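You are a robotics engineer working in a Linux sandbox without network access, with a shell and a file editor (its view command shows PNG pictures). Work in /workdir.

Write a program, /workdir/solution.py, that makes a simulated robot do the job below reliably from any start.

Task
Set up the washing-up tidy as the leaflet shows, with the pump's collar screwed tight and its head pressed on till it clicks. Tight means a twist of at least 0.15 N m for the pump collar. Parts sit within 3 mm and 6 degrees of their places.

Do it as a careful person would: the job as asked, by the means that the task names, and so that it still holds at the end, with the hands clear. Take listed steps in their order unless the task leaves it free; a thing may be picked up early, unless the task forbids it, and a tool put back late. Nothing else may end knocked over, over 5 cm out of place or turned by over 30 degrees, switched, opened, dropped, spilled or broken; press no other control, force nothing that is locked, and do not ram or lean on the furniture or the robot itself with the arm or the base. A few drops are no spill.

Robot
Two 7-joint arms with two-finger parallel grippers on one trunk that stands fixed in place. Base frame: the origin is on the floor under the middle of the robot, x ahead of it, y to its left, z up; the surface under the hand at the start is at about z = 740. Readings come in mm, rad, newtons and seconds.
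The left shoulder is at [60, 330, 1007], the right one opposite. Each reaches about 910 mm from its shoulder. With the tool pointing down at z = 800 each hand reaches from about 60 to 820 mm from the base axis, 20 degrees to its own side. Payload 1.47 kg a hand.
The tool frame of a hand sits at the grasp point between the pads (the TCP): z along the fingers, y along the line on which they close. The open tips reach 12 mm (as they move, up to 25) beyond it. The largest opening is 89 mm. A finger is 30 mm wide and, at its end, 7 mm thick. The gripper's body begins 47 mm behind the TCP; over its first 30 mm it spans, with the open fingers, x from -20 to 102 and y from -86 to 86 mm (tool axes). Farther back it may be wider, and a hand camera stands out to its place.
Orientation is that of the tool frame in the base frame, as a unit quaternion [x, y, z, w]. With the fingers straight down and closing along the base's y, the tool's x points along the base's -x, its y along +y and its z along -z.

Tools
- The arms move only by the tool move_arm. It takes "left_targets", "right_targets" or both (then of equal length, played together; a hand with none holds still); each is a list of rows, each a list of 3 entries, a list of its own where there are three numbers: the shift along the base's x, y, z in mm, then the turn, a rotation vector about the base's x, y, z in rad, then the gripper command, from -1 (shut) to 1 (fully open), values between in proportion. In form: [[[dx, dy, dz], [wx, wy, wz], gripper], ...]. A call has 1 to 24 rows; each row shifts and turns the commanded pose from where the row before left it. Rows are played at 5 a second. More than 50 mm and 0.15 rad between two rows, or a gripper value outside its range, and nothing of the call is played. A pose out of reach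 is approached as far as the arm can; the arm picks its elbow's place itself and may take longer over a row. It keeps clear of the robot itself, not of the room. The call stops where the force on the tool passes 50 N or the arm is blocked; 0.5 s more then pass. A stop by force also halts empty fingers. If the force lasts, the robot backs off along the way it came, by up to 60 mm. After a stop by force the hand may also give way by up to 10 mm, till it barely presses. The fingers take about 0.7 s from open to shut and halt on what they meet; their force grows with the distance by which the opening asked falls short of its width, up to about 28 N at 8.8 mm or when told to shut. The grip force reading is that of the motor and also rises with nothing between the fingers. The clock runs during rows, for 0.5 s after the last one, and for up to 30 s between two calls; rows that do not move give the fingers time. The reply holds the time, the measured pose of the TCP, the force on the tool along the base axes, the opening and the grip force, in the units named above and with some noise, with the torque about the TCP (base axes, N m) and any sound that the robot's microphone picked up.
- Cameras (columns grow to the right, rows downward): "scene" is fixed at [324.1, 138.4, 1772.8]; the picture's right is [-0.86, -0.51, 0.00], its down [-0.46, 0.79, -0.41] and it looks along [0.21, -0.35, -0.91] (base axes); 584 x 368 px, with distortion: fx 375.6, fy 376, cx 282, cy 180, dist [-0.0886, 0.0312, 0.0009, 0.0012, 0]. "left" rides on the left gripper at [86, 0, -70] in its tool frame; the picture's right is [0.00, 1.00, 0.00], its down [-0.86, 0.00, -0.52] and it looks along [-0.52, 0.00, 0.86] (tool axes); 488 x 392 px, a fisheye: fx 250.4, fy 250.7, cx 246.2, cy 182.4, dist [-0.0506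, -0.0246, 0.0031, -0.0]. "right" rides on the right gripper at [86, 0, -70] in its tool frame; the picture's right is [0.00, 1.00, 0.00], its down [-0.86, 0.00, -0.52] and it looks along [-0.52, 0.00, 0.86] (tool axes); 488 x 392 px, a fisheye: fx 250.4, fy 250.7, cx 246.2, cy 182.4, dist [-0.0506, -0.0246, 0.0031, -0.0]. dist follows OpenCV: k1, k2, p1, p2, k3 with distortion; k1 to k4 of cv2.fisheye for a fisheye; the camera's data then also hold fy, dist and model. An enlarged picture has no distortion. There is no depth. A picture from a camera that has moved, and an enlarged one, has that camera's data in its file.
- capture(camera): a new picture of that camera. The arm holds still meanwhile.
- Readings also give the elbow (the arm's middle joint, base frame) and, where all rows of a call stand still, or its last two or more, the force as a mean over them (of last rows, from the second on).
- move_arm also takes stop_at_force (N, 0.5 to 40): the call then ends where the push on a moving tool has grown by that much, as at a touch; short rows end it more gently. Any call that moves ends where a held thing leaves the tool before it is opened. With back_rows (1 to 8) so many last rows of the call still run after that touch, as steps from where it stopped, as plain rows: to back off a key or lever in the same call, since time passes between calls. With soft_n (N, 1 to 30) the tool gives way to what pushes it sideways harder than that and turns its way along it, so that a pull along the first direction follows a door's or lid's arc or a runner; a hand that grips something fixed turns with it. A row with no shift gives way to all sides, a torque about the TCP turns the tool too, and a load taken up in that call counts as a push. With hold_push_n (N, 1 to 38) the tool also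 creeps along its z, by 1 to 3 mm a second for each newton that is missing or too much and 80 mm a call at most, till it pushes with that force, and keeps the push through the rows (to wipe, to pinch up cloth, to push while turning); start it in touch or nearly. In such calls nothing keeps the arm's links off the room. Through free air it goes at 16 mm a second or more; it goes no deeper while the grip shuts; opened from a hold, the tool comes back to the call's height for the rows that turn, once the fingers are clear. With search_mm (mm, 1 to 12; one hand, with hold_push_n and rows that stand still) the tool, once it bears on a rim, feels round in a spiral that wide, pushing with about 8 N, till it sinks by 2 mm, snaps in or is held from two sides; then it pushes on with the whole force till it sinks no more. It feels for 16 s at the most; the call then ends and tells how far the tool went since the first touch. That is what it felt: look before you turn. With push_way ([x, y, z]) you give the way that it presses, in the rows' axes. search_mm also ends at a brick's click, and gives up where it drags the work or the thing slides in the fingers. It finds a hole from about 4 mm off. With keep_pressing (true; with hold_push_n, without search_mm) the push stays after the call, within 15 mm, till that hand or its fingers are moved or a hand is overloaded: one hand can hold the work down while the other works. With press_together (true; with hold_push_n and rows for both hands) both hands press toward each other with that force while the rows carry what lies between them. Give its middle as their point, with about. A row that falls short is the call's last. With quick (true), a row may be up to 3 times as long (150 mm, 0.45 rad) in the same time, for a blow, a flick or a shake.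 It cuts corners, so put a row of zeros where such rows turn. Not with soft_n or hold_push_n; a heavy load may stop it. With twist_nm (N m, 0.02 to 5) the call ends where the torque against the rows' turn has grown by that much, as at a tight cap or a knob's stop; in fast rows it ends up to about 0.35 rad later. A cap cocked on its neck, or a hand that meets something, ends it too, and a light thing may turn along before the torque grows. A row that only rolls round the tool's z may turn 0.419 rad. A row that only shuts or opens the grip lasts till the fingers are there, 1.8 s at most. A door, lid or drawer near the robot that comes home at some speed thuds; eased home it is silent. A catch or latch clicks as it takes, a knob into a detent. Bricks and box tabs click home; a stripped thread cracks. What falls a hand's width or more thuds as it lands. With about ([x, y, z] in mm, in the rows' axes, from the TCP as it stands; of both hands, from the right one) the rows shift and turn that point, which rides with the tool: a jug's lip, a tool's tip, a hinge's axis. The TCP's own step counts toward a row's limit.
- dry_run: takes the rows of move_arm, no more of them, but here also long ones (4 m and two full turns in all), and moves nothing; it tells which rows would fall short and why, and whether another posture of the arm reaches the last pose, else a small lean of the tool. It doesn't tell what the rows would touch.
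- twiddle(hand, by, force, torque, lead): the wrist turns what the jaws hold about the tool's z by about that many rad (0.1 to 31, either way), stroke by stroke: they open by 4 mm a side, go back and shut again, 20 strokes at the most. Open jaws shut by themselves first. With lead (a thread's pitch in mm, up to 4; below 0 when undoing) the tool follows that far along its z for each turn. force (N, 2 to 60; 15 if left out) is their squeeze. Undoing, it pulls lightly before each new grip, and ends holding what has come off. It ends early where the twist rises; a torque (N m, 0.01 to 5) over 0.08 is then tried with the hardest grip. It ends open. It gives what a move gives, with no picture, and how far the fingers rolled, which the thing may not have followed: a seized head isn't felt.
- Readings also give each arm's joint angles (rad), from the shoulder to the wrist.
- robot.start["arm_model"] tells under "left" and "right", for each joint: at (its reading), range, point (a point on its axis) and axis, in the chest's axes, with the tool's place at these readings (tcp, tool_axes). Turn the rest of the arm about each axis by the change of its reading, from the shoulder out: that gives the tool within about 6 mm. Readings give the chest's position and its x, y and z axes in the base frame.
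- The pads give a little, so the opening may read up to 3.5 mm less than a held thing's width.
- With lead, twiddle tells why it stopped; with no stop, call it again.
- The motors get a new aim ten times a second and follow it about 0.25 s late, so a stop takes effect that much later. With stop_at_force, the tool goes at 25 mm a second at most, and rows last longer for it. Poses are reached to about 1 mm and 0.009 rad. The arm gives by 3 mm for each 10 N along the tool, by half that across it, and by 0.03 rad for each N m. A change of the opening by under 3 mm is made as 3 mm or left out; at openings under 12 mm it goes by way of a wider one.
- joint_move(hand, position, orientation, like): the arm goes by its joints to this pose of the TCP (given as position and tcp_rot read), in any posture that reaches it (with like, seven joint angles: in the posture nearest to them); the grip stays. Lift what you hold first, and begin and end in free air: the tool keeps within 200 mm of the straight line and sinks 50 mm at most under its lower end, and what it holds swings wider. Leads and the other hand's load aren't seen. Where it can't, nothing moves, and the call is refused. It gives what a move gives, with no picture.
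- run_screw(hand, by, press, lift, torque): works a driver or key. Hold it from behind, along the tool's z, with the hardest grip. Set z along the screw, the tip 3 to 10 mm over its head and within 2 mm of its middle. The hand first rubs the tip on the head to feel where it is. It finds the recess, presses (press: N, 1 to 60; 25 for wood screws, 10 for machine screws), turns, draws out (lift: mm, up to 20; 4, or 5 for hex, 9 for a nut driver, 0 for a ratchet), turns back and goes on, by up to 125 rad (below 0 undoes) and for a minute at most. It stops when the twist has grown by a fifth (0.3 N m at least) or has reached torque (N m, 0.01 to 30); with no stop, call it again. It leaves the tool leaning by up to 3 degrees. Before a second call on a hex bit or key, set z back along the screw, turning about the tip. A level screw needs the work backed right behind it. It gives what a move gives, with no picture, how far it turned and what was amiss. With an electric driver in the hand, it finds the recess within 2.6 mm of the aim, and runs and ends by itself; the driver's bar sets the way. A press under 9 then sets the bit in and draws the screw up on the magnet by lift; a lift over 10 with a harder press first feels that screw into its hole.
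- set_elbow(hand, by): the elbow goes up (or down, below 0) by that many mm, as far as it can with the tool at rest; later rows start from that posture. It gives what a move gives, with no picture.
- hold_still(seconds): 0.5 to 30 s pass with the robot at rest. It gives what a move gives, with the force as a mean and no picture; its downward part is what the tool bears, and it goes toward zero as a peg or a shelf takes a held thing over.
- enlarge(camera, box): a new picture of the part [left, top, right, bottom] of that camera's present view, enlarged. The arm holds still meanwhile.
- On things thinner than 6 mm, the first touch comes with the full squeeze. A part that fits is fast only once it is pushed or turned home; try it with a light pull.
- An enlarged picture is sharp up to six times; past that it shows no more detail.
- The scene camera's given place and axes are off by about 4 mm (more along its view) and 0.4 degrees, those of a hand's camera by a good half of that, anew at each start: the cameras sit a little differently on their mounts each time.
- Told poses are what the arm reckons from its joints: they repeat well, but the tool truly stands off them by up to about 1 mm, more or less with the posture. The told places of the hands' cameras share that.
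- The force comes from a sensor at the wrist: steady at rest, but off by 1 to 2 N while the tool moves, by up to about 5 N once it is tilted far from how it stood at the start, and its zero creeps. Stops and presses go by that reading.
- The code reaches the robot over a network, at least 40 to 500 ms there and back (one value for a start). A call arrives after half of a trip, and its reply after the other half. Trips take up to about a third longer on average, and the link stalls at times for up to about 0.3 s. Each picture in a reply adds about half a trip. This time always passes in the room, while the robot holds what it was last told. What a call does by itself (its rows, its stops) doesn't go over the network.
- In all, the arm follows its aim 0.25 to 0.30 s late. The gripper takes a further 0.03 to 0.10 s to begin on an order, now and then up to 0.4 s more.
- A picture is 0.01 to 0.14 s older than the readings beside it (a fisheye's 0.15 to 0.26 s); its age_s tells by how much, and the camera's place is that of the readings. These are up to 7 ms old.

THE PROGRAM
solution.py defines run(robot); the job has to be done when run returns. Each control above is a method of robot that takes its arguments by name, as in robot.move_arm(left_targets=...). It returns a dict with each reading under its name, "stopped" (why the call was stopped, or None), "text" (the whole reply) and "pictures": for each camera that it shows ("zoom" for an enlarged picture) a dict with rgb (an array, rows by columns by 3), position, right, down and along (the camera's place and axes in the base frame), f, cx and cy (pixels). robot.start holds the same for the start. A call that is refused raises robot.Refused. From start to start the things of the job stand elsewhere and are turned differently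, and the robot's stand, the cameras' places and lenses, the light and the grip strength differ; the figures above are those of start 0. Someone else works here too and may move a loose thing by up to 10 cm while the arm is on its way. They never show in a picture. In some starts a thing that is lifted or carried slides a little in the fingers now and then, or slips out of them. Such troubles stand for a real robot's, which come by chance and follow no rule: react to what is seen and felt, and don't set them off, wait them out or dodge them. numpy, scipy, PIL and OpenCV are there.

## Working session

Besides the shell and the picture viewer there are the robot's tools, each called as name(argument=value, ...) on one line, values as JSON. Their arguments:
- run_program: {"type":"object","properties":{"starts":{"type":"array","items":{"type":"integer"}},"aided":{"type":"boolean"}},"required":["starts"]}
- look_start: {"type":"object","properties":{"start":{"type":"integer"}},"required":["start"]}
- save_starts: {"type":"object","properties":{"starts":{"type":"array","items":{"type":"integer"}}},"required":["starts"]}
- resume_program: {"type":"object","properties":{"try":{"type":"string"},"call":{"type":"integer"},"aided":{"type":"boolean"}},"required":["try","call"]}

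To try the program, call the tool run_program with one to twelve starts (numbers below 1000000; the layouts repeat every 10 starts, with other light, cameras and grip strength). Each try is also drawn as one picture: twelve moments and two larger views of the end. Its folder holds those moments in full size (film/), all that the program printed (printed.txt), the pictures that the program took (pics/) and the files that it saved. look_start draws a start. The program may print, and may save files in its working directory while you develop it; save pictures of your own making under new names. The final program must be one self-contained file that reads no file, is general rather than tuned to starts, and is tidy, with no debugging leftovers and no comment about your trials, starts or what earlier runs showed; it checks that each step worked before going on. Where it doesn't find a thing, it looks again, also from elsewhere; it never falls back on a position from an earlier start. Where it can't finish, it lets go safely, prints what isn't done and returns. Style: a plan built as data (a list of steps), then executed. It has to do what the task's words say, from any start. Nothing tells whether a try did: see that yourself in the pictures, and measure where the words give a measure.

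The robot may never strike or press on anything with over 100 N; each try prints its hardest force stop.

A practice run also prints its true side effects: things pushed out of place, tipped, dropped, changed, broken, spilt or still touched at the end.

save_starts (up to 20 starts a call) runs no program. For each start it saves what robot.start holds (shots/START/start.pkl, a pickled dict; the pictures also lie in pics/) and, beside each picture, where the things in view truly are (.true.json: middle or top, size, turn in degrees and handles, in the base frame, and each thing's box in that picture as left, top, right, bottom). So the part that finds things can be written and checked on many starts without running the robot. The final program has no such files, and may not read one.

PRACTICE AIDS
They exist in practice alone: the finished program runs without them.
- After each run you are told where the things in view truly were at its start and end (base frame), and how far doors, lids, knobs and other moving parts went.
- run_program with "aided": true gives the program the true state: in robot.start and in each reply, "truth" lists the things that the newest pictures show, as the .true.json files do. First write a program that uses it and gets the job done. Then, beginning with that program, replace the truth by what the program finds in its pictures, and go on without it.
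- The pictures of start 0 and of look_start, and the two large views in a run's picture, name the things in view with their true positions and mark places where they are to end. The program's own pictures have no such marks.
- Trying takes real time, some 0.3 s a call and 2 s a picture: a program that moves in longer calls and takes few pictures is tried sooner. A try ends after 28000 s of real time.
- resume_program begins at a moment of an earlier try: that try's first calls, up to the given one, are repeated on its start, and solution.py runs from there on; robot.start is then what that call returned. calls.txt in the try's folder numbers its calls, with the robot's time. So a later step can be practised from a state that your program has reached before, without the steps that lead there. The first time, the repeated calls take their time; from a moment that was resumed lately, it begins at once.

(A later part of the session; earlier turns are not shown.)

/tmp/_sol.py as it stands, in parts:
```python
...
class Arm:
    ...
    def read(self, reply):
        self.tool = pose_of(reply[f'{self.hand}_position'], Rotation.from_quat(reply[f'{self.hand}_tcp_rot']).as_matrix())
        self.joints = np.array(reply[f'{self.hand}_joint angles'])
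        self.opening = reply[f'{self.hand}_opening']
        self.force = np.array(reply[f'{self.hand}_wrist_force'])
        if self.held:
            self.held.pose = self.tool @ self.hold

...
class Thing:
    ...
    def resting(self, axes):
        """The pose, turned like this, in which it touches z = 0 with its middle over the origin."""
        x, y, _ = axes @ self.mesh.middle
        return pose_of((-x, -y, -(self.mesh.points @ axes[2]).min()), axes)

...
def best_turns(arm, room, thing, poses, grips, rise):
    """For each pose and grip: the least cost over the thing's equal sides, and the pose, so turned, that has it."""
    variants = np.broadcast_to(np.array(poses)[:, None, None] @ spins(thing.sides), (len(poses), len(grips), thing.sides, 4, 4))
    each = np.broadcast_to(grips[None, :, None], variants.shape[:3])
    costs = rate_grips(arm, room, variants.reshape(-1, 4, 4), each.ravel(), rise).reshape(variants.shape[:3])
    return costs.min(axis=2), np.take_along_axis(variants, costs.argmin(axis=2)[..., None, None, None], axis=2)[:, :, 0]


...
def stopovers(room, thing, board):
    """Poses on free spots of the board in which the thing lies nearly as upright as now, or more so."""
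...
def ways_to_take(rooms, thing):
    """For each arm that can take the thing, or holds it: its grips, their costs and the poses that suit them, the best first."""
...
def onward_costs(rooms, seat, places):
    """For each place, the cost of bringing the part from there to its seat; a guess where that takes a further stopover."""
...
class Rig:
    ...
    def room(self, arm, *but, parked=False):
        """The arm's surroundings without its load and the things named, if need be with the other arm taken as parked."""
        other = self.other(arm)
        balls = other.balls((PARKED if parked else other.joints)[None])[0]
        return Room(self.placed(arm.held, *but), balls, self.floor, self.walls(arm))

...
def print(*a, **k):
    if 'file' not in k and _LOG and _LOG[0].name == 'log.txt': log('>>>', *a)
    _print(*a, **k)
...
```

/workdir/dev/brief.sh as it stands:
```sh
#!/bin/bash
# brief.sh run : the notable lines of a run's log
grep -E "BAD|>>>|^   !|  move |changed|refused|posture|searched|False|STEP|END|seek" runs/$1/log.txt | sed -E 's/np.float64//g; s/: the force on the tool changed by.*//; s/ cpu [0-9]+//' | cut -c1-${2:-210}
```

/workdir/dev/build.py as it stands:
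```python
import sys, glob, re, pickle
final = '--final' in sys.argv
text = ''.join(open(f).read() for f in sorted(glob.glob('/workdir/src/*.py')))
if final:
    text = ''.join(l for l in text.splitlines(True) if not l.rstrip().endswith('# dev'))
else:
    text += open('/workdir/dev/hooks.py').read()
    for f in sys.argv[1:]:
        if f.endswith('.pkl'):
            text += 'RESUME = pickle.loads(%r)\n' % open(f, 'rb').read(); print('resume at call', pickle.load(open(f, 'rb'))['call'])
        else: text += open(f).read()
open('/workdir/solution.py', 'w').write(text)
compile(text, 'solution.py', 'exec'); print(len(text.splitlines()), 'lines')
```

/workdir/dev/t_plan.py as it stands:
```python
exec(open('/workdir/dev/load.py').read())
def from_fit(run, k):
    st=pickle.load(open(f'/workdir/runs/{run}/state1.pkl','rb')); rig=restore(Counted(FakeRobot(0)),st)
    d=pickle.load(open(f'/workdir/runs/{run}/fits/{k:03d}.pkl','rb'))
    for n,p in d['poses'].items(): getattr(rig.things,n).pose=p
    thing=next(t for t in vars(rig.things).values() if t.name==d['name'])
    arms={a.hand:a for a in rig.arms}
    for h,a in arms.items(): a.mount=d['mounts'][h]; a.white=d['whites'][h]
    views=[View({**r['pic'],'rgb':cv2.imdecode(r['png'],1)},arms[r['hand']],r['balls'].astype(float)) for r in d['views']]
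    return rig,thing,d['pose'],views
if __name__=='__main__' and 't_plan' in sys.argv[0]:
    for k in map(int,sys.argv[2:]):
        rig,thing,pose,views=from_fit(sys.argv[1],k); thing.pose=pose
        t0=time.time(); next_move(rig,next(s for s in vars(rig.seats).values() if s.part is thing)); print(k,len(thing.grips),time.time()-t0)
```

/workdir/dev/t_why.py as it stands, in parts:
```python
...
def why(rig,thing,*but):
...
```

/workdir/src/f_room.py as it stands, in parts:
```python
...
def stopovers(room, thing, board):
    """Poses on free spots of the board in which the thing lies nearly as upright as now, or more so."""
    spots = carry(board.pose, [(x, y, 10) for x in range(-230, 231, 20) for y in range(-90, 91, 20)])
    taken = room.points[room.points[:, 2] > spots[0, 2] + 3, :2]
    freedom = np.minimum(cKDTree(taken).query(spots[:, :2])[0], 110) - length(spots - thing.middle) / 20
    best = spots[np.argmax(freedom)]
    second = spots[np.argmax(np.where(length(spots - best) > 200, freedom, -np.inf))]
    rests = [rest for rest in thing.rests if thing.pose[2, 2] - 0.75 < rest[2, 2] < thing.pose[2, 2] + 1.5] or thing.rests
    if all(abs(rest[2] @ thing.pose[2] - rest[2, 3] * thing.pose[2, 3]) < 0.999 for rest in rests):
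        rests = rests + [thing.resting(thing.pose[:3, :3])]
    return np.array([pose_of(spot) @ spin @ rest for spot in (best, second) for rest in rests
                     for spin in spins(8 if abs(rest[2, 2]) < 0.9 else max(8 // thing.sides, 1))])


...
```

```bash
cd /workdir && export OMP_NUM_THREADS=1 OPENBLAS_NUM_THREADS=1 && cat > /tmp/t.py <<'EOF'
exec(open('/workdir/dev/t_why.py').read())
rig,thing,pose,views=from_fit('017_start3',58); thing.pose=pose; seat=rig.seats.head
print(np.round(pose,2)); why(rig,thing)
rooms={arm: rig.room(arm, seat.part, parked=True) for arm in rig.arms}
takes=list(ways_to_take(rooms,thing)); print([(a.hand,len(g),c) for a,g,c,s in takes])
places=stopovers(rooms[rig.arms[0]],thing,rig.things.board); print(len(places), np.round(places[::8,:3,3]), np.round(places[::8,2,:3],2))
print(onward_costs(rooms,seat,places))
for a,g,c,s in takes: print(best_turns(a,rooms[a],thing,places,g[:16],25)[0].T)
EOF
python3 /tmp/t.py
```

```text
[[ -0.51  -0.36  -0.78 641.72]
 [  0.67   0.4   -0.62  68.05]
 [  0.54  -0.84   0.03 758.51]
 [  0.     0.     0.     1.  ]]
left rise 35 n 171 ik 117 ik all 116 | hand at 2 away 2 above 2 | ik+hand 2 2 2 limbs 2
    w 7 flaw 6.0 tilt 48 az -89 cam -2 ik 111 gaps 2.4 11.1 19.3 40.0 [ 0.13  0.67  0.05  1.79  1.15  0.9  -0.77]
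    w 7 flaw 6.0 tilt 48 az -89 cam 178 ik 111 gaps 2.4 11.1 19.3 40.0 [0.13 0.67 0.05 1.79 1.15 0.9  2.38]
    w 7 flaw 6.0 tilt 57 az -97 cam -1 ik 111 gaps -0.7 2.6 12.5 40.0 [ 0.06  0.8   0.05  1.64  1.12  1.14 -0.56]
    w 7 flaw 6.0 tilt 57 az -97 cam 179 ik 111 gaps -0.7 2.6 12.5 40.0 [0.06 0.8  0.05 1.64 1.12 1.14 2.58]
right rise 35 n 171 ik 94 ik all 88 | hand at 2 away 2 above 2 | ik+hand 0 0 0 limbs 0
    w 7 flaw 6.0 tilt 61 az -45 cam 28 ik 111 gaps -1.0 28.9 13.9 40.0 [ 0.99  1.23 -0.07  0.9  -0.99  1.42  1.11]
    w 7 flaw 6.0 tilt 61 az -45 cam -152 ik 111 gaps -1.0 28.9 13.9 40.0 [ 0.99  1.23 -0.07  0.9  -0.99  1.42 -2.03]
    w 7 flaw 6.0 tilt 65 az -28 cam 51 ik 111 gaps -1.5 9.5 7.1 40.0 [ 0.99  0.99 -0.07  1.38 -1.29  1.13  1.14]
    w 7 flaw 6.0 tilt 65 az -28 cam -129 ik 111 gaps -1.5 9.5 7.1 40.0 [ 0.99  0.99 -0.07  1.38 -1.29  1.13 -2.  ]
[]
64 [[ 478.  189.  747.]
 [ 478.  200.  759.]
 [ 478.  178.  759.]
 [ 513.  184.  758.]
 [ 599. -271.  746.]
 [ 599. -260.  758.]
 [ 599. -282.  758.]
 [ 634. -275.  757.]] [[ 0.    0.    1.  ]
 [ 0.    1.    0.  ]
 [ 0.   -1.    0.  ]
 [ 0.54 -0.84  0.03]
 [ 0.    0.    1.  ]
 [ 0.    1.    0.  ]
 [ 0.   -1.    0.  ]
 [ 0.54 -0.84  0.03]]
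[ 0.29  0.29  0.29  0.32  0.34  0.34  0.34  0.32 40.   40.   40.   40.   40.   40.   40.   40.   40.   40.   40.   40.   40.   40.   40.   40.   39.69 39.69 39.69 39.69 39.69 39.69 39.69 39.69  0.3
  0.3   0.3   0.33  0.33  0.33  0.34  0.33 40.   40.   40.   40.   40.   40.   40.   40.   40.   40.   40.   40.   40.   40.   40.   40.   39.69 39.69 39.69 39.69 39.69 39.69 39.69 39.69]
```

```bash
cd /workdir && python3 - <<'EOF'
def sub(f, a, b, n=1):
    t = open(f).read(); assert t.count(a) >= 1, (f, a); open(f, 'w').write(t.replace(a, b) if n == 0 else t.replace(a, b, n))
sub('src/f_room.py', '''    if all(abs(rest[2] @ thing.pose[2] - rest[2, 3] * thing.pose[2, 3]) < 0.999 for rest in rests):
        rests = rests + [thing.resting(thing.pose[:3, :3])]
''', '')
EOF
python3 dev/build.py
```

```text
2022 lines
```

run_program(starts=[0,2,3,4])

```text
start 0: the program ran to its end; ended at 1149 s after 602 calls; force stops 0; side effects: none; picture: runs/018_start0/film.png
truly, at the start (base frame, mm): sponge cradle middle [460.0, -304.0, 771.0], turned 124.0 degrees; brush dish middle [616.0, -305.0, 763.0], turned -90.0 degrees; palm brush middle [766.0, -261.0, 773.0], turned -93.0 degrees; square flask middle [546.0, 151.0, 810.0], turned -166.0 degrees; pump barrel middle [651.0, 95.0, 823.0], turned -90.0 degrees; cloth rail middle [704.0, -100.0, 823.0], turned -90.0 degrees; pump collar middle [803.0, -93.0, 749.0], turned -58.0 degrees; pump head middle [748.0, 75.0, 751.0], turned -24.0 degrees; tidy tray middle [561.0, -90.0, 762.0], turned -90.0 degrees; tidy parts board middle [586.0, -90.0, 767.0], turned -90.0 degrees
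truly, at the end (base frame, mm): sponge cradle middle [548.0, -90.0, 780.0], turned 90.0 degrees; brush dish middle [548.0, -172.0, 772.0], turned -177.0 degrees; palm brush middle [549.0, -172.0, 800.0], turned 159.0 degrees; square flask middle [561.0, -8.0, 819.0], turned 1.0 degrees; pump barrel middle [561.0, -9.0, 843.0], turned -89.0 degrees; cloth rail middle [598.0, -125.0, 828.0], turned -90.0 degrees; pump collar middle [561.0, -8.0, 876.0], turned 13.0 degrees; pump head middle [561.0, -26.0, 915.0], turned -90.0 degrees
check that all still sits: the fingers missed the flask
check that all still sits: there is no way to move the flask
check that all still sits: there is no way to move the flask
check that all still sits: there is no way to move the flask
check that all still sits: there is no way to move the flask
check that all still sits: there is no way to move the flask
Not done: check that all still sits; draw the hands back

start 2: the program ran to its end; ended at 1142 s after 531 calls; force stops 0; side effects: none; picture: runs/018_start2/film.png
truly, at the start (base frame, mm): sponge cradle middle [466.0, -341.0, 771.0], turned -111.0 degrees; brush dish middle [601.0, -260.0, 763.0], turned 168.0 degrees; palm brush middle [768.0, -261.0, 779.0], turned -13.0 degrees; square flask middle [561.0, 264.0, 766.0], turned -159.0 degrees; pump barrel middle [651.0, 95.0, 823.0], turned -90.0 degrees; cloth rail middle [704.0, -100.0, 823.0], turned -90.0 degrees; pump collar middle [688.0, -201.0, 759.0], turned 108.0 degrees; pump head middle [666.0, -62.0, 761.0], turned -90.0 degrees; tidy tray middle [561.0, -90.0, 762.0], turned -90.0 degrees; tidy parts board middle [586.0, -90.0, 767.0], turned -90.0 degrees
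truly, at the end (base frame, mm): sponge cradle middle [548.0, -90.0, 780.0], turned 90.0 degrees; brush dish middle [549.0, -172.0, 772.0], turned 17.0 degrees; palm brush middle [548.0, -172.0, 800.0], turned 118.0 degrees; square flask middle [561.0, -7.0, 819.0], turned 0.0 degrees; pump barrel middle [561.0, -7.0, 843.0], turned -28.0 degrees; cloth rail middle [598.0, -125.0, 828.0], turned 90.0 degrees; pump collar middle [561.0, -7.0, 876.0], turned 173.0 degrees; pump head middle [561.0, -25.0, 914.0], turned -90.0 degrees
set the sponge cradle into the middle pocket: the left arm has no free way back
hang the pump barrel in the flask: the right arm has no free way back
screw the collar on tight: the right arm has no free way there
screw the collar on tight: the right arm has no free way there
The washing-up tidy is set up.

start 3: the program ran to its end; ended at 515 s after 281 calls; force stops 0; side effects: none; picture: runs/018_start3/film.png
truly, at the start (base frame, mm): sponge cradle middle [427.0, -84.0, 766.0], turned -132.0 degrees; brush dish middle [643.0, -241.0, 763.0], turned 75.0 degrees; palm brush middle [716.0, -176.0, 786.0], turned -117.0 degrees; square flask middle [541.0, 160.0, 810.0], turned -84.0 degrees; pump barrel middle [651.0, 145.0, 823.0], turned -90.0 degrees; cloth rail middle [704.0, -50.0, 823.0], turned -90.0 degrees; pump collar middle [709.0, 119.0, 759.0], turned 129.0 degrees; pump head middle [793.0, 23.0, 751.0], turned -173.0 degrees; tidy tray middle [561.0, -40.0, 762.0], turned -90.0 degrees; tidy parts board middle [586.0, -40.0, 767.0], turned -90.0 degrees
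truly, at the end (base frame, mm): sponge cradle middle [539.0, -40.0, 780.0], turned 90.0 degrees; brush dish middle [541.0, -122.0, 772.0], turned -67.0 degrees; palm brush middle [541.0, -121.0, 800.0], turned -24.0 degrees; square flask middle [552.0, 42.0, 819.0], turned 90.0 degrees; pump barrel middle [551.0, 42.0, 843.0], turned -93.0 degrees; cloth rail middle [699.0, -50.0, 823.0], turned -90.0 degrees; pump collar middle [705.0, 118.0, 759.0], turned 129.0 degrees; pump head middle [793.0, 23.0, 751.0], turned -173.0 degrees
set the sponge cradle into the middle pocket: the sponge cradle is not where it was
screw the collar on tight: there is no way to move the pump collar
screw the collar on tight: there is no way to move the pump collar
screw the collar on tight: there is no way to move the pump collar
screw the collar on tight: there is no way to move the pump collar
screw the collar on tight: there is no way to move the pump collar
screw the collar on tight: there is no way to move the pump collar
Not done: screw the collar on tight; press the pump head on till it clicks; point the spout at the cradle; stand the cloth rail in its holes; check that all still sits; draw the hands back

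start 4: the program ran to its end; ended at 810 s after 391 calls; force stops 0; side effects: none; picture: runs/018_start4/film.png
truly, at the start (base frame, mm): sponge cradle middle [538.0, -250.0, 771.0], turned -18.0 degrees; brush dish middle [773.0, 35.0, 753.0], turned 82.0 degrees; palm brush middle [645.0, -180.0, 786.0], turned -32.0 degrees; square flask middle [575.0, 270.0, 810.0], turned -65.0 degrees; pump barrel middle [651.0, 195.0, 823.0], turned -90.0 degrees; cloth rail middle [704.0, 0.0, 823.0], turned -90.0 degrees; pump collar middle [736.0, 138.0, 754.0], turned -104.0 degrees; pump head middle [657.0, 104.0, 761.0], turned -4.0 degrees; tidy tray middle [561.0, 10.0, 762.0], turned -90.0 degrees; tidy parts board middle [586.0, 10.0, 767.0], turned -90.0 degrees
truly, at the end (base frame, mm): sponge cradle middle [549.0, 10.0, 780.0], turned 90.0 degrees; brush dish middle [549.0, -72.0, 772.0], turned 70.0 degrees; palm brush middle [549.0, -72.0, 800.0], turned -5.0 degrees; square flask middle [561.0, 92.0, 819.0], turned -179.0 degrees; pump barrel middle [561.0, 92.0, 843.0], turned -164.0 degrees; cloth rail middle [598.0, -25.0, 828.0], turned -90.0 degrees; pump collar middle [561.0, 92.0, 876.0], turned 171.0 degrees; pump head middle [562.0, 74.0, 914.0], turned -90.0 degrees
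screw the collar on tight: the right arm has no free way back
The washing-up tidy is set up.
```

```bash
cd /workdir; for s in 0 2; do echo == $s; dev/brief.sh 018_start$s 230; done
```

```text
== 0
STEP 0 find the tray and the parts call 0 t None
  seek pump barrel [([650.0, 97.0, 824.0], (0.42)), ([888.0, -133.0, 752.0], (0.25)), ([891.0, -144.0, 754.0], (0.24))]
  seek cloth rail [([696.0, -635.0, 779.0], (0.36)), ([701.0, -99.0, 824.0], (0.36)), ([929.0, -47.0, 805.0], (0.33))]
  seek flask [([546.0, 153.0, 811.0], (0.44))]
  seek sponge cradle [([461.0, -303.0, 774.0], (0.29)), ([475.0, -306.0, 784.0], (0.21)), ([470.0, -304.0, 781.0], (0.19))]
  seek palm brush [([767.0, -265.0, 772.0], (0.32)), ([767.0, -262.0, 776.0], (0.28)), ([766.0, -260.0, 768.0], (0.24))]
  seek brush dish [([614.0, -305.0, 766.0], (0.49)), ([614.0, -305.0, 764.0], (0.44)), ([620.0, -303.0, 780.0], (0.37))]
  seek pump head [([747.0, 76.0, 752.0], (0.42)), ([745.0, 82.0, 761.0], (0.26)), ([749.0, 73.0, 751.0], (0.24))]
  seek pump collar [([804.0, -93.0, 750.0], (0.57)), ([801.0, -92.0, 752.0], (0.41)), ([803.0, -95.0, 750.0], (0.37))]
STEP 1 set the sponge cradle into the middle pocket call 86 t 154.2
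  move sponge cradle right cost 0.1 w 52 flaw 0.0 final True | tilt 0 az 31 cam 124 -> tilt 0 az 0 cam 90 at [548. -89. 759.] up [0. 0. 1.]
  move sponge cradle right cost 0.0 w 52 flaw 0.0 final True | tilt 0 az 48 cam 123 -> tilt 0 az -0 cam 90 at [548. -89. 759.] up [0. 0. 1.]
STEP 2 set the brush dish into the round pocket call 116 t 213.9
  move brush dish right cost 1.5 w 54 flaw 0.5 final True | tilt 0 az -57 cam 102 -> tilt 0 az 0 cam -1 at [ 547. -170.  760.] up [0. 0. 1.]
  move brush dish right cost 1.1 w 54 flaw 0.5 final True | tilt 1 az -66 cam 102 -> tilt 1 az 33 cam 14 at [ 547. -170.  760.] up [0. 0. 1.]
STEP 3 stand the brush in its dish call 149 t 272.3
  move palm brush right cost 10.9 w 34 flaw 1.0 final True | tilt 24 az 10 cam 1 -> tilt 90 az 105 cam 105 at [ 549. -171.  763.] up [0. 0. 1.]
  move palm brush right cost 12.1 w 34 flaw 1.0 final False | tilt 24 az 9 cam 1 -> tilt 6 az -93 cam -91 at [ 672. -263.  772.] up [-0. -1.  0.]
  move palm brush right cost 6.5 w 34 flaw 1.0 final True | tilt 22 az 91 cam -90 -> tilt 68 az -90 cam -90 at [ 549. -171.  763.] up [0. 0. 1.]
  move palm brush right cost 3.6 w 34 flaw 1.0 final True | tilt 23 az 90 cam -91 -> tilt 64 az -91 cam -87 at [ 549. -171.  763.] up [0. 0. 1.]
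STEP 4 stand the flask in the square pocket call 204 t 368.4
  move flask left cost 0.0 w 52 flaw 0.0 final True | tilt 0 az 61 cam -166 -> tilt 0 az 0 cam 90 at [563.  -6. 759.] up [0. 0. 1.]
  move flask left cost 0.0 w 52 flaw 0.0 final True | tilt 0 az 7 cam -166 -> tilt 1 az 147 cam -2 at [563.  -6. 759.] up [0. 0. 1.]
STEP 5 hang the pump barrel in the flask call 243 t 438.7
  move pump barrel left cost 0.3 w 15 flaw 0.0 final True | tilt 0 az 98 cam -31 -> tilt 0 az 0 cam 104 at [561.  -7. 776.] up [0. 0. 1.]
  move pump barrel left cost 0.6 w 15 flaw 0.0 final True | tilt 1 az 129 cam -30 -> tilt 1 az 109 cam -30 at [561.  -7. 776.] up [0. 0. 1.]
STEP 6 screw the collar on tight call 275 t 501.6
  move pump collar right cost 3.1 w 36 flaw 0.7 final True | tilt 15 az 23 cam 23 -> tilt 15 az 149 cam 149 at [561.  -7. 868.] up [0. 0. 1.]
  move pump collar right cost 1.0 w 36 flaw 0.7 final True | tilt 15 az 23 cam 23 -> tilt 15 az -80 cam -75 at [561.  -7. 868.] up [0. 0. 1.]
   ! call 302 t 557 move_arm 6 stopped in row 16 (right hand)
   ! call 317 t 645 twiddle  the twist at the wrist rose to the torque asked for   fingers rolled: 16.092 strokes: 7
STEP 7 press the pump head on till it clicks call 323 t 651.1
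  move pump head left cost 3.0 w 24 flaw 0.7 final True | tilt 0 az -28 cam 6 -> tilt 0 az 119 cam -61 at [562.  -7. 904.] up [0. 0. 1.]
  move pump head left cost 0.0 w 24 flaw 0.7 final True | tilt 0 az -151 cam 6 -> tilt 0 az 146 cam -63 at [562.  -7. 904.] up [0. 0. 1.]
   ! call 356 t 705 move_arm   HEARD  snap
STEP 8 point the spout at the cradle call 362 t 710.4
STEP 9 stand the cloth rail in its holes call 362 t 710.4
  move cloth rail right cost 0.2 w 6 flaw 0.0 final True | tilt 8 az 92 cam 89 -> tilt 8 az -91 cam -91 at [ 597. -124.  759.] up [0. 0. 1.]
  move cloth rail right cost 0.1 w 6 flaw 0.0 final True | tilt 8 az 98 cam 90 -> tilt 8 az -86 cam -89 at [ 597. -124.  759.] up [0. 0. 1.]
   seated miss [-1.  -1.  -0.5  0.1  2.9 -0.1] False
  move cloth rail right cost 0.0 w 6 flaw 0.0 final True | tilt 3 az -2 cam -90 -> tilt 0 az 135 cam -90 at [ 600. -124.  759.] up [0. 0. 1.]
  move cloth rail right cost 0.0 w 6 flaw 0.0 final True | tilt 3 az -11 cam -91 -> tilt 1 az 98 cam 90 at [ 600. -124.  759.] up [0. 0. 1.]
STEP 10 check that all still sits call 433 t 828.1
   final sponge cradle [ 2.1 -1.6  0.3 -0.3  0.6 -0.6] False False
   final brush dish [ 1.6 -0.4 -0.8 -0.1  0.2 -0. ] True False
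   final palm brush [-1.2 -0.3 -0.5 -0.6  0.3  0. ] True False
   final flask [ 3.2 -2.9 -0.9 -0.2  0.2 -1.5] False False
   final pump head [ 1.8 -1.8  2.3 -0.1 -0.3 -1.1] True False
   final cloth rail [ 2.  -0.8 -0.4  0.4  0.1 -1.2] True False
   seated miss [ 3.8 -0.8 -3.3 -0.7 -2.6 -1.3] False
  move flask right cost 3.0 w 52 flaw 0.0 final True | tilt 29 az -94 cam -88 -> tilt 30 az -90 cam -90 at [561.  -7. 758.] up [0. 0. 1.]
   ! call 466 t 890 move_arm 5 stopped in row 13 (right hand)
>>> check that all still sits: the fingers missed the flask
   posture [ 1.1   0.03 -0.    2.02 -0.79  1.02  0.6 ] got [ 0.76  0.04  0.34  2.02 -0.8   1.03  0.61]
  seek flask [([775.0, -272.0, 777.0], (0.26)), ([561.0, -7.0, 818.0], (0.26)), ([785.0, -272.0, 777.0], (0.24))]
   [94] BAD flask mid [ 774.2 -276.4  782.9] tilt 87.7 yaw 169.2 score 0.09 [0.1  0.08] share [1.   0.95] moved -1.0 {t88 s0.09 g-111 c0.90 | t107 s0.29 g41 c0.94 | t95 s0.41 g74 c0.92 | t114 s0.25 g29 c0.87 | t89 s0.34 g96 c0.93}
   [95] BAD flask mid [561.9  -8.2 820.8] tilt 3.2 yaw -89.6 score 0.36 [0.37 0.36] share [0.99 0.1 ] moved -1.0 {t3 s0.36 g77 c0.64 | t3 s0.39 g97 c0.86 | t90 s0.30 g40 c0.71 | t8 s0.35 g78 c0.92 | t0 s0.32 g62 c0.81}
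   [96] BAD flask mid [ 788.1 -246.1  784.7] tilt 93.4 yaw 2.4 score 0.14 [0.16 0.13] share [0.95 0.79] moved -1.0 {t93 s0.14 g-55 c0.93 | t24 s0.23 g12 c0.93 | t77 s0.23 g8 c0.96 | t66 s0.19 g-22 c0.94 | t57 s0.23 g3 c0.92}
  seek flask [([753.0, -261.0, 767.0], (0.29)), ([804.0, -351.0, 766.0], (0.27)), ([561.0, -7.0, 818.0], (0.27))]
   [99] BAD flask mid [ 752.7 -260.8  763.7] tilt 83.1 yaw -40.9 score 0.19 [0.12 0.26] share [0.93 1.  ] moved -1.0 {t83 s0.19 g-21 c0.96 | t28 s0.34 g53 c0.95 | t38 s0.19 g-22 c0.98 | t35 s0.34 g59 c0.97 | t5 s0.15 g-66 c0.87}
   [100] BAD flask mid [ 810.  -351.6  766.1] tilt 90.0 yaw 95.3 score 0.19 [0.2  0.18] share [0.5 0.5] moved -1.0 {t90 s0.19 g-11 c0.85 | t70 s0.20 g-13 c0.79 | t71 s0.21 g-4 c0.80 | t155 s0.39 g71 c0.90 | t72 s0.28 g36 c0.72}
   [101] BAD flask mid [561.5  -6.  822.8] tilt 0.0 yaw -84.5 score 0.34 [0.29 0.42] share [0.92 0.78] moved -1.0 {t0 s0.34 g106 c0.92 | t0 s0.34 g103 c0.91 | t0 s0.33 g93 c0.83}
  seek flask [([561.0, -7.0, 818.0], (0.31)), ([805.0, -454.0, 775.0], (0.22)), ([804.0, -399.0, 769.0], (0.19))]
   [104] BAD flask mid [561.6  -8.8 818.6] tilt 0.1 yaw -89.1 score 0.38 [0.42 0.35] share [0.82 1.  ] moved -1.0 {t0 s0.38 g147 c0.85 | t0 s0.38 g147 c0.85}
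   [105] BAD flask mid [ 812.6 -455.4  776.4] tilt 108.2 yaw 83.1 score 0.22 [0.15 0.3 ] share [0.41 0.45] moved -1.0 {t108 s0.22 g0 c0.61 | t112 s0.34 g47 c0.57 | t34 s0.20 g-15 c0.84 | t22 s0.16 g-48 c0.84 | t55 s0.26 g24 c0.80}
   [108] BAD pump head mid [ 813.2 -497.9  749.8] tilt 90.0 yaw -160.3 score 0.20 [0.   0.24] share [0.   0.13] moved 3.5 
   final sponge cradle [-0.3 -0.  -0.2 -0.2  0.5  0.6] True False
   final brush dish [ 0.5  0.2 -0.5  0.4  0.4 -0. ] True False
   final palm brush [-0.9 -0.4 -0.9 -0.1  0.4  0. ] True False
   final flask [-244.   327.4   -7.1  -90.1    3.2    2.7] False False
   final pump head [  1.6  -2.4  -1.8 -90.1   2.5   2.7] False True
   final cloth rail [-0.3  0.4  0.5  0.1  0.2  0.4] True False
>>> check that all still sits: there is no way to move the flask
   [115] BAD pump head mid [ 798.1 -495.5  752.3] tilt 90.0 yaw -179.4 score 0.21 [0.   0.22] share [0.   0.68] moved 10.3 
   [116] BAD flask mid [ 790.8 -384.8  769.6] tilt 90.1 yaw -125.8 score 0.19 [0.  0.2] share [0.   0.71] moved 13.9 
   final sponge cradle [ 1.1 -0.1 -0.3 -0.1  0.6  0.2] True False
   final brush dish [ 1.9  0.4 -0.7  0.4  0.4 -0. ] True False
   final palm brush [-1.   0.5 -0.2 -0.1  0.3 -0. ] True False
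   final flask [-242.5  327.3   -8.4  -90.1    3.3    2.6] False True
   final pump head [  1.6  -2.4  -1.8 -90.1   2.6   2.6] False True
   final cloth rail [ 0.9 -0.2 -0.7  0.1  0.2 -0.1] True False
>>> check that all still sits: there is no way to move the flask
   [122] BAD pump head mid [ 797.2 -494.3  753. ] tilt 90.1 yaw 179.9 score 0.21 [0.   0.21] share [0.  0.7] moved 9.4 
   [123] BAD flask mid [ 795.  -391.2  765.7] tilt 90.1 yaw -94.5 score 0.20 [0.   0.22] share [0.   0.57] moved 6.7 
   final sponge cradle [ 1.2 -0.1 -0.2 -0.1  0.7  0.1] True False
   final brush dish [ 2.   0.2 -0.8  0.4  0.4  0. ] True False
   final palm brush [-0.9  0.4  0.1 -0.2  0.2 -0. ] True False
   final flask [-242.3  327.5   -7.4  -90.1    3.4    2.6] False True
   final pump head [  1.6  -2.4  -1.8 -90.1   2.6   2.5] False True
   final cloth rail [ 1.4 -0.2 -0.5  0.   0.1 -0.2] True False
>>> check that all still sits: there is no way to move the flask
   [129] BAD pump head mid [ 798.  -495.2  752.4] tilt 90.0 yaw -179.2 score 0.21 [0.   0.22] share [0.   0.68] moved 10.0 
   [130] BAD flask mid [ 792.8 -385.1  768. ] tilt 90.1 yaw -79.0 score 0.18 [0.   0.19] share [0.   0.74] moved 11.9 
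   final sponge cradle [ 1.1 -0.2 -0.2  0.   0.7  0.2] True False
   final brush dish [ 2.   0.3 -0.8  0.4  0.4  0. ] True False
   final palm brush [-0.9  0.6 -0.  -0.2  0.2  0. ] True False
   final flask [-242.5  327.4   -7.8  -90.1    3.3    2.6] False True
   final pump head [  1.6  -2.4  -1.8 -90.1   2.5   2.6] False True
   final cloth rail [ 1.1 -0.3 -0.8  0.   0.1 -0. ] True False
>>> check that all still sits: there is no way to move the flask
   [136] BAD pump head mid [ 796.9 -494.   753.3] tilt 90.1 yaw 180.0 score 0.20 [0.   0.21] share [0.   0.73] moved 9.2 
   [137] BAD flask mid [ 798.2 -399.3  762. ] tilt 90.1 yaw -93.1 score 0.19 [0.   0.21] share [0.  0.5] moved 8.1 
   final sponge cradle [ 1.1 -0.3 -0.2  0.1  0.7  0.2] True False
   final brush dish [ 2.  -0.1 -0.9  0.3  0.4  0. ] True False
   final palm brush [-0.9  0.6  0.1 -0.2  0.2 -0. ] True False
   final flask [-242.5  327.3   -7.6  -90.1    3.3    2.6] False True
   final pump head [  1.6  -2.4  -1.8 -90.1   2.6   2.6] False True
   final cloth rail [ 1.  -0.5 -0.8  0.   0.2 -0. ] True False
>>> check that all still sits: there is no way to move the flask
>>> Not done: check that all still sits; draw the hands back
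END call 602 t 1148.8
== 2
STEP 0 find the tray and the parts call 0 t None
  seek pump barrel [([651.0, 95.0, 823.0], (0.52))]
  seek cloth rail [([946.0, -117.0, 801.0], (0.35)), ([657.0, -643.0, 793.0], (0.3)), ([928.0, -216.0, 746.0], (0.29))]
  seek flask [([561.0, 265.0, 768.0], (0.47)), ([554.0, 268.0, 776.0], (0.26)), ([797.0, -382.0, 771.0], (0.25))]
  seek sponge cradle [([465.0, -342.0, 771.0], (0.3)), ([481.0, -348.0, 769.0], (0.23)), ([493.0, -334.0, 794.0], (0.23))]
  seek palm brush [([770.0, -263.0, 778.0], (0.34)), ([798.0, -261.0, 773.0], (0.18)), ([763.0, -269.0, 764.0], (0.18))]
  seek brush dish [([601.0, -261.0, 764.0], (0.56)), ([601.0, -262.0, 764.0], (0.51)), ([596.0, -258.0, 769.0], (0.35))]
  seek pump head [([667.0, -63.0, 761.0], (0.38)), ([673.0, -62.0, 762.0], (0.32)), ([670.0, -64.0, 760.0], (0.25))]
  seek pump collar [([688.0, -202.0, 761.0], (0.5)), ([781.0, -361.0, 759.0], (0.38)), ([734.0, -296.0, 776.0], (0.37))]
STEP 1 set the sponge cradle into the middle pocket call 89 t 182.3
  move sponge cradle right cost 0.1 w 52 flaw 0.0 final True | tilt 0 az -42 cam -111 -> tilt 0 az 0 cam -90 at [549. -90. 759.] up [0. 0. 1.]
>>> set the sponge cradle into the middle pocket: the left arm has no free way back
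  move sponge cradle right cost 0.1 w 52 flaw 0.0 final True | tilt 0 az -42 cam -111 -> tilt 0 az 0 cam -90 at [549. -90. 759.] up [0. 0. 1.]
  move sponge cradle right cost 0.4 w 52 flaw 0.0 final True | tilt 0 az 8 cam -111 -> tilt 1 az -32 cam 90 at [549. -90. 759.] up [0. 0. 1.]
STEP 2 set the brush dish into the round pocket call 122 t 250.7
  move brush dish right cost 1.5 w 54 flaw 0.5 final True | tilt 0 az -85 cam -44 -> tilt 0 az 0 cam 15 at [ 549. -172.  759.] up [0. 0. 1.]
  move brush dish right cost 1.5 w 54 flaw 0.5 final True | tilt 0 az 158 cam -44 -> tilt 1 az -175 cam 165 at [ 549. -172.  759.] up [0. 0. 1.]
STEP 3 stand the brush in its dish call 154 t 313.6
  move palm brush right cost 7.4 w 34 flaw 1.0 final True | tilt 21 az -23 cam 5 -> tilt 68 az -90 cam -90 at [ 550. -172.  764.] up [0. 0. 1.]
  move palm brush right cost 4.3 w 34 flaw 1.0 final True | tilt 20 az -24 cam 6 -> tilt 70 az 120 cam 121 at [ 550. -172.  764.] up [0. 0. 1.]
   refused joint_move it found no way there; nothing moved
STEP 4 stand the flask in the square pocket call 189 t 382.5
  move flask left cost 4.4 w 52 flaw 0.0 final True | tilt 45 az -69 cam -69 -> tilt 45 az -90 cam 90 at [561.  -8. 759.] up [0. 0. 1.]
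  move flask left cost 2.2 w 52 flaw 0.0 final True | tilt 45 az -69 cam -69 -> tilt 45 az -90 cam 90 at [561.  -8. 759.] up [0. 0. 1.]
STEP 5 hang the pump barrel in the flask call 221 t 452.1
  move pump barrel left cost 0.3 w 15 flaw 0.0 final True | tilt 0 az -8 cam -31 -> tilt 0 az 0 cam 90 at [561.  -8. 774.] up [0. 0. 1.]
  move pump barrel left cost 1.1 w 15 flaw 0.0 final True | tilt 0 az -106 cam -31 -> tilt 1 az 137 cam -75 at [561.  -8. 774.] up [0. 0. 1.]
>>> hang the pump barrel in the flask: the right arm has no free way back
  seek pump barrel [([651.0, 95.0, 823.0], (0.81))]
  move pump barrel left cost 0.3 w 15 flaw 0.0 final True | tilt 0 az -109 cam -106 -> tilt 0 az 0 cam 90 at [561.  -8. 774.] up [0. 0. 1.]
  move pump barrel left cost 0.2 w 15 flaw 0.0 final True | tilt 0 az -109 cam -106 -> tilt 0 az 68 cam -45 at [561.  -8. 774.] up [0. 0. 1.]
STEP 6 screw the collar on tight call 291 t 589.6
  move pump collar right cost 1.2 w 36 flaw 0.7 final True | tilt 7 az 105 cam 105 -> tilt 8 az 120 cam 120 at [562. -10. 868.] up [0. 0. 1.]
   posture [ 0.84 -0.12 -0.    2.28  0.19 -0.82 -0.68] got [ 0.89 -0.32 -0.11  2.05 -2.92  0.4   2.36]
  move pump collar right cost 0.6 w 36 flaw 0.7 final True | tilt 7 az 109 cam 106 -> tilt 7 az 91 cam 90 at [562. -10. 868.] up [0. 0. 1.]
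>>> screw the collar on tight: the right arm has no free way there
  seek pump collar [([689.0, -201.0, 759.0], (0.54)), ([689.0, -203.0, 763.0], (0.39)), ([782.0, -488.0, 759.0], (0.37))]
  move pump collar right cost 1.3 w 36 flaw 0.7 final True | tilt 7 az 106 cam 105 -> tilt 8 az 120 cam 120 at [562. -10. 868.] up [0. 0. 1.]
   posture [ 0.84 -0.12 -0.    2.28  0.19 -0.83 -0.68] got [ 0.9  -0.32 -0.12  2.05 -2.93  0.4   2.37]
  move pump collar right cost 0.6 w 36 flaw 0.7 final True | tilt 8 az 104 cam 105 -> tilt 8 az -2 cam 0 at [562. -10. 868.] up [0. 0. 1.]
>>> screw the collar on tight: the right arm has no free way there
  seek pump collar [([691.0, -200.0, 760.0], (0.5)), ([690.0, -200.0, 767.0], (0.34)), ([691.0, -202.0, 762.0], (0.34))]
  move pump collar right cost 1.5 w 36 flaw 0.7 final True | tilt 7 az 106 cam 105 -> tilt 8 az 120 cam 120 at [562. -10. 868.] up [0. 0. 1.]
   posture [ 0.83 -0.12 -0.    2.28  0.18 -0.83 -0.68] got [ 0.89 -0.32 -0.11  2.05 -2.92  0.4   2.35]
  move pump collar right cost 0.7 w 36 flaw 0.7 final True | tilt 7 az 104 cam 106 -> tilt 8 az -6 cam 1 at [562. -10. 868.] up [0. 0. 1.]
   ! call 396 t 825 move_arm 6 stopped in row 16 (right hand)
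   ! call 412 t 921 twiddle  the twist at the wrist rose to the torque asked for   fingers rolled: 15.516 strokes: 7
STEP 7 press the pump head on till it clicks call 418 t 930.1
  move pump head right cost 14.1 w 59 flaw 4.0 final False | tilt 15 az 0 cam -180 -> tilt 15 az -0 cam 180 at [516. 157. 749.] up [0. 0. 1.]
  move pump head right cost 7.9 w 59 flaw 4.0 final False | tilt 15 az -0 cam -180 -> tilt 15 az -1 cam -180 at [516. 157. 749.] up [0. 0. 1.]
  move pump head right cost 0.1 w 24 flaw 0.0 final True | tilt 0 az -84 cam -90 -> tilt 0 az 90 cam -90 at [561.  -8. 903.] up [0. 0. 1.]
  move pump head right cost 0.0 w 24 flaw 0.0 final True | tilt 0 az -45 cam -91 -> tilt 1 az -164 cam -90 at [561.  -8. 903.] up [0. 0. 1.]
   ! call 476 t 1041 move_arm   HEARD  snap
STEP 8 point the spout at the cradle call 483 t 1048.8
STEP 9 stand the cloth rail in its holes call 483 t 1048.8
  move cloth rail right cost 0.2 w 6 flaw 0.0 final True | tilt 8 az 91 cam -90 -> tilt 8 az -90 cam 90 at [ 598. -125.  759.] up [0. 0. 1.]
  move cloth rail right cost 0.0 w 6 flaw 0.0 final True | tilt 6 az 83 cam -90 -> tilt 6 az -94 cam 95 at [ 598. -125.  759.] up [0. 0. 1.]
STEP 10 check that all still sits call 519 t 1116.1
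   final sponge cradle [-0.6  1.8  1.1  0.2  0.4  0.2] True False
   final brush dish [-0.8  2.2  0.4  0.1 -0.2 -0. ] True False
   final palm brush [-0.   0.4 -0.5  0.6 -0.   0. ] True False
   final flask [-0.8  0.2 -0.7  0.   0.1  0.1] True False
   final pump head [ 0.1  2.5  0.8  0.5 -1.  -0.3] True False
   final cloth rail [ 0.3  2.3  1.2  0.4 -0.4 -0.4] True False
STEP 11 draw the hands back call 527 t 1130.8
>>> The washing-up tidy is set up.
END call 530 t 1142.1
```

```bash
cd /workdir && for s in 3 4; do echo == $s; dev/brief.sh 018_start$s 230; done
```

```text
== 3
STEP 0 find the tray and the parts call 0 t None
  seek pump barrel [([650.0, 145.0, 825.0], (0.7))]
  seek cloth rail [([703.0, -50.0, 824.0], (0.45)), ([922.0, -164.0, 750.0], (0.33)), ([932.0, -20.0, 799.0], (0.28))]
  seek flask [([541.0, 159.0, 811.0], (0.5)), ([795.0, -233.0, 770.0], (0.26))]
  seek sponge cradle [([425.0, -86.0, 767.0], (0.33)), ([439.0, -60.0, 787.0], (0.3)), ([436.0, -75.0, 767.0], (0.29))]
  seek palm brush [([716.0, -178.0, 786.0], (0.46))]
  seek brush dish [([643.0, -242.0, 763.0], (0.59)), ([643.0, -242.0, 763.0], (0.55)), ([641.0, -246.0, 778.0], (0.39))]
  seek pump head [([794.0, 19.0, 752.0], (0.61)), ([794.0, 18.0, 750.0], (0.39)), ([795.0, 21.0, 751.0], (0.38))]
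  seek pump collar [([757.0, -220.0, 759.0], (0.48)), ([777.0, -185.0, 759.0], (0.44)), ([710.0, 117.0, 761.0], (0.44))]
STEP 1 set the sponge cradle into the middle pocket call 90 t 159.4
  move sponge cradle left cost 0.2 w 52 flaw 0.0 final True | tilt 8 az 41 cam -132 -> tilt 0 az 0 cam 90 at [548. -41. 759.] up [0. 0. 1.]
   [14] BAD sponge cradle mid [416.2 -89.9 766.4] tilt 0.0 yaw 48.4 score 0.11 [0.15 0.09] share [0.79 1.  ] moved 11.6 {t0 s0.11 g-246 c0.13 | t173 s0.15 g-115 c0.57 | t130 s0.16 g-57 c0.66 | t26 s0.17 g-63 c0.54 | t0 s0.09 g-228
>>> set the sponge cradle into the middle pocket: the sponge cradle is not where it was
  seek sponge cradle [([367.0, -47.0, 762.0], (0.36)), ([367.0, -43.0, 776.0], (0.2)), ([371.0, -61.0, 768.0], (0.19))]
  move sponge cradle left cost 0.1 w 52 flaw 0.0 final True | tilt 0 az -40 cam -141 -> tilt 0 az 0 cam 90 at [548. -41. 759.] up [0. 0. 1.]
  move sponge cradle left cost 0.1 w 52 flaw 0.0 final True | tilt 0 az 173 cam -141 -> tilt 0 az -145 cam 90 at [548. -41. 759.] up [0. 0. 1.]
   ! call 131 t 238 move_arm 6 stopped in row 4 (left hand)
   ! call 139 t 248 move_arm 6 stopped in row 4 (left hand)
   ! call 140 t 262 move_arm    
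   searched [-9.3  1.6  0.1] [ 4.3 -7.2  7.1]
STEP 2 set the brush dish into the round pocket call 145 t 267.3
  move brush dish right cost 1.5 w 54 flaw 0.5 final True | tilt 0 az -86 cam -53 -> tilt 0 az 0 cam 15 at [ 541. -123.  759.] up [0. 0. 1.]
  move brush dish right cost 1.8 w 54 flaw 0.5 final True | tilt 0 az 127 cam -53 -> tilt 1 az -124 cam 165 at [ 541. -123.  759.] up [0. 0. 1.]
STEP 3 stand the brush in its dish call 175 t 313.3
  move palm brush right cost 0.8 w 42 flaw 0.0 final True | tilt 0 az -128 cam -48 -> tilt 0 az 0 cam -45 at [ 541. -123.  764.] up [0. 0. 1.]
  move palm brush right cost 1.4 w 42 flaw 0.0 final True | tilt 0 az 122 cam -48 -> tilt 2 az -104 cam 45 at [ 541. -123.  764.] up [0. 0. 1.]
STEP 4 stand the flask in the square pocket call 208 t 376.9
  move flask left cost 0.0 w 52 flaw 0.0 final True | tilt 0 az -10 cam -84 -> tilt 0 az 0 cam 0 at [553.  40. 759.] up [0. 0. 1.]
  move flask left cost 0.0 w 52 flaw 0.0 final True | tilt 0 az -16 cam -84 -> tilt 1 az 160 cam 90 at [553.  40. 759.] up [0. 0. 1.]
STEP 5 hang the pump barrel in the flask call 245 t 443.2
  move pump barrel left cost 0.3 w 15 flaw 0.0 final True | tilt 0 az 171 cam -57 -> tilt 0 az 0 cam -60 at [553.  41. 775.] up [0. 0. 1.]
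  move pump barrel left cost 0.3 w 15 flaw 0.0 final True | tilt 0 az -117 cam -57 -> tilt 0 az -167 cam -60 at [553.  41. 775.] up [0. 0. 1.]
STEP 6 screw the collar on tight call 279 t 507.5
>>> screw the collar on tight: there is no way to move the pump collar
>>> screw the collar on tight: there is no way to move the pump collar
>>> screw the collar on tight: there is no way to move the pump collar
>>> screw the collar on tight: there is no way to move the pump collar
>>> screw the collar on tight: there is no way to move the pump collar
>>> screw the collar on tight: there is no way to move the pump collar
>>> Not done: screw the collar on tight; press the pump head on till it clicks; point the spout at the cradle; stand the cloth rail in its holes; check that all still sits; draw the hands back
END call 281 t 514.6
== 4
STEP 0 find the tray and the parts call 0 t None
  seek pump barrel [([650.0, 194.0, 823.0], (0.52))]
  seek cloth rail [([703.0, -1.0, 823.0], (0.33)), ([887.0, 20.0, 809.0], (0.3)), ([760.0, -546.0, 794.0], (0.29))]
  seek flask [([575.0, 269.0, 810.0], (0.5)), ([797.0, -301.0, 769.0], (0.28))]
  seek sponge cradle [([536.0, -252.0, 771.0], (0.32)), ([708.0, 228.0, 778.0], (0.3)), ([531.0, -255.0, 776.0], (0.24))]
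  seek palm brush [([644.0, -182.0, 786.0], (0.43)), ([645.0, -190.0, 782.0], (0.22))]
  seek brush dish [([773.0, 33.0, 754.0], (0.59)), ([773.0, 33.0, 754.0], (0.51)), ([774.0, 41.0, 769.0], (0.32))]
  seek pump head [([657.0, 102.0, 761.0], (0.44)), ([657.0, 101.0, 770.0], (0.3)), ([654.0, 102.0, 760.0], (0.27))]
  seek pump collar [([735.0, 136.0, 756.0], (0.42)), ([741.0, 134.0, 753.0], (0.4)), ([733.0, -82.0, 759.0], (0.34))]
STEP 1 set the sponge cradle into the middle pocket call 87 t 169.4
  move sponge cradle right cost 0.1 w 52 flaw 0.0 final True | tilt 0 az -146 cam -18 -> tilt 0 az 0 cam 90 at [548.   9. 759.] up [0. 0. 1.]
  move sponge cradle right cost 0.2 w 52 flaw 0.0 final True | tilt 0 az -54 cam -18 -> tilt 0 az 122 cam 90 at [548.   9. 759.] up [0. 0. 1.]
STEP 2 set the brush dish into the round pocket call 117 t 226.2
  move brush dish left cost 6.9 w 9 flaw 1.5 final True | tilt 15 az -47 cam -47 -> tilt 15 az -30 cam -30 at [547. -73. 760.] up [0. 0. 1.]
  move brush dish left cost 2.4 w 9 flaw 1.5 final True | tilt 15 az -48 cam -47 -> tilt 10 az -27 cam -30 at [547. -73. 760.] up [0. 0. 1.]
STEP 3 stand the brush in its dish call 154 t 295.9
  move palm brush right cost 0.8 w 42 flaw 0.0 final True | tilt 0 az -164 cam -132 -> tilt 0 az 0 cam 120 at [547. -73. 764.] up [0. 0. 1.]
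  move palm brush right cost 1.5 w 42 flaw 0.0 final True | tilt 0 az 88 cam -132 -> tilt 1 az 106 cam -105 at [547. -73. 764.] up [0. 0. 1.]
STEP 4 stand the flask in the square pocket call 190 t 366.0
  move flask left cost 0.0 w 52 flaw 0.0 final True | tilt 0 az 95 cam 114 -> tilt 0 az 0 cam 90 at [561.  92. 759.] up [0. 0. 1.]
  move flask left cost 0.0 w 52 flaw 0.0 final True | tilt 0 az -168 cam 114 -> tilt 0 az -29 cam -0 at [561.  92. 759.] up [0. 0. 1.]
STEP 5 hang the pump barrel in the flask call 221 t 427.2
  move pump barrel left cost 0.3 w 15 flaw 0.0 final True | tilt 0 az 137 cam 93 -> tilt 0 az 0 cam -0 at [561.  91. 775.] up [0. 0. 1.]
  move pump barrel left cost 0.3 w 15 flaw 0.0 final True | tilt 0 az 91 cam 93 -> tilt 0 az 70 cam 30 at [561.  91. 775.] up [0. 0. 1.]
STEP 6 screw the collar on tight call 254 t 491.1
  move pump collar left cost 2.3 w 36 flaw 0.7 final True | tilt 5 az 54 cam -169 -> tilt 22 az 135 cam -45 at [561.  89. 868.] up [0. 0. 1.]
>>> screw the collar on tight: the right arm has no free way back
  move pump collar left cost 2.3 w 36 flaw 0.7 final True | tilt 5 az 54 cam -169 -> tilt 22 az 135 cam -45 at [561.  89. 868.] up [0. 0. 1.]
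  move pump collar left cost 1.6 w 36 flaw 0.7 final True | tilt 6 az 46 cam -169 -> tilt 23 az 120 cam -60 at [561.  89. 868.] up [0. 0. 1.]
   refused joint_move it found no way there; nothing moved
   ! call 290 t 567 move_arm 6 stopped in row 16 (left hand)
   ! call 306 t 662 twiddle  the twist at the wrist rose to the torque asked for   fingers rolled: 15.778 strokes: 7
STEP 7 press the pump head on till it clicks call 311 t 666.8
  move pump head left cost 0.9 w 24 flaw 0.0 final True | tilt 7 az 176 cam -4 -> tilt 8 az 90 cam -90 at [560.  91. 904.] up [0. 0. 1.]
  move pump head left cost 0.2 w 24 flaw 0.0 final True | tilt 8 az 173 cam -4 -> tilt 7 az 83 cam -91 at [560.  91. 904.] up [0. 0. 1.]
   ! call 339 t 723 move_arm 6 stopped in row 4 (left hand)
   ! call 344 t 730 move_arm   HEARD  snap
STEP 8 point the spout at the cradle call 351 t 737.7
STEP 9 stand the cloth rail in its holes call 351 t 737.7
  move cloth rail right cost 0.4 w 6 flaw 0.0 final True | tilt 15 az 1 cam -90 -> tilt 15 az -0 cam -90 at [597. -26. 759.] up [0. 0. 1.]
  move cloth rail right cost 0.2 w 6 flaw 0.0 final True | tilt 15 az 2 cam -90 -> tilt 14 az 0 cam -90 at [597. -26. 759.] up [0. 0. 1.]
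STEP 10 check that all still sits call 382 t 791.7
   final sponge cradle [-0.9 -1.   0.3 -0.   0.6  0.3] True False
   final brush dish [-0.5  0.1 -0.3 -0.2  0.   0. ] True False
   final palm brush [-1.   0.2 -0.2  0.5 -0.  -0. ] True False
   final flask [-1.3 -1.8 -0.7 -0.2  0.3 -1.3] True False
   final pump head [ 1.8  1.4  1.8  0.3 -0.4 -0.4] True False
   final cloth rail [-1.  -0.1  0.2  0.2  0.2 -0.5] True False
STEP 11 draw the hands back call 388 t 802.0
>>> The washing-up tidy is set up.
END call 390 t 810.0
```

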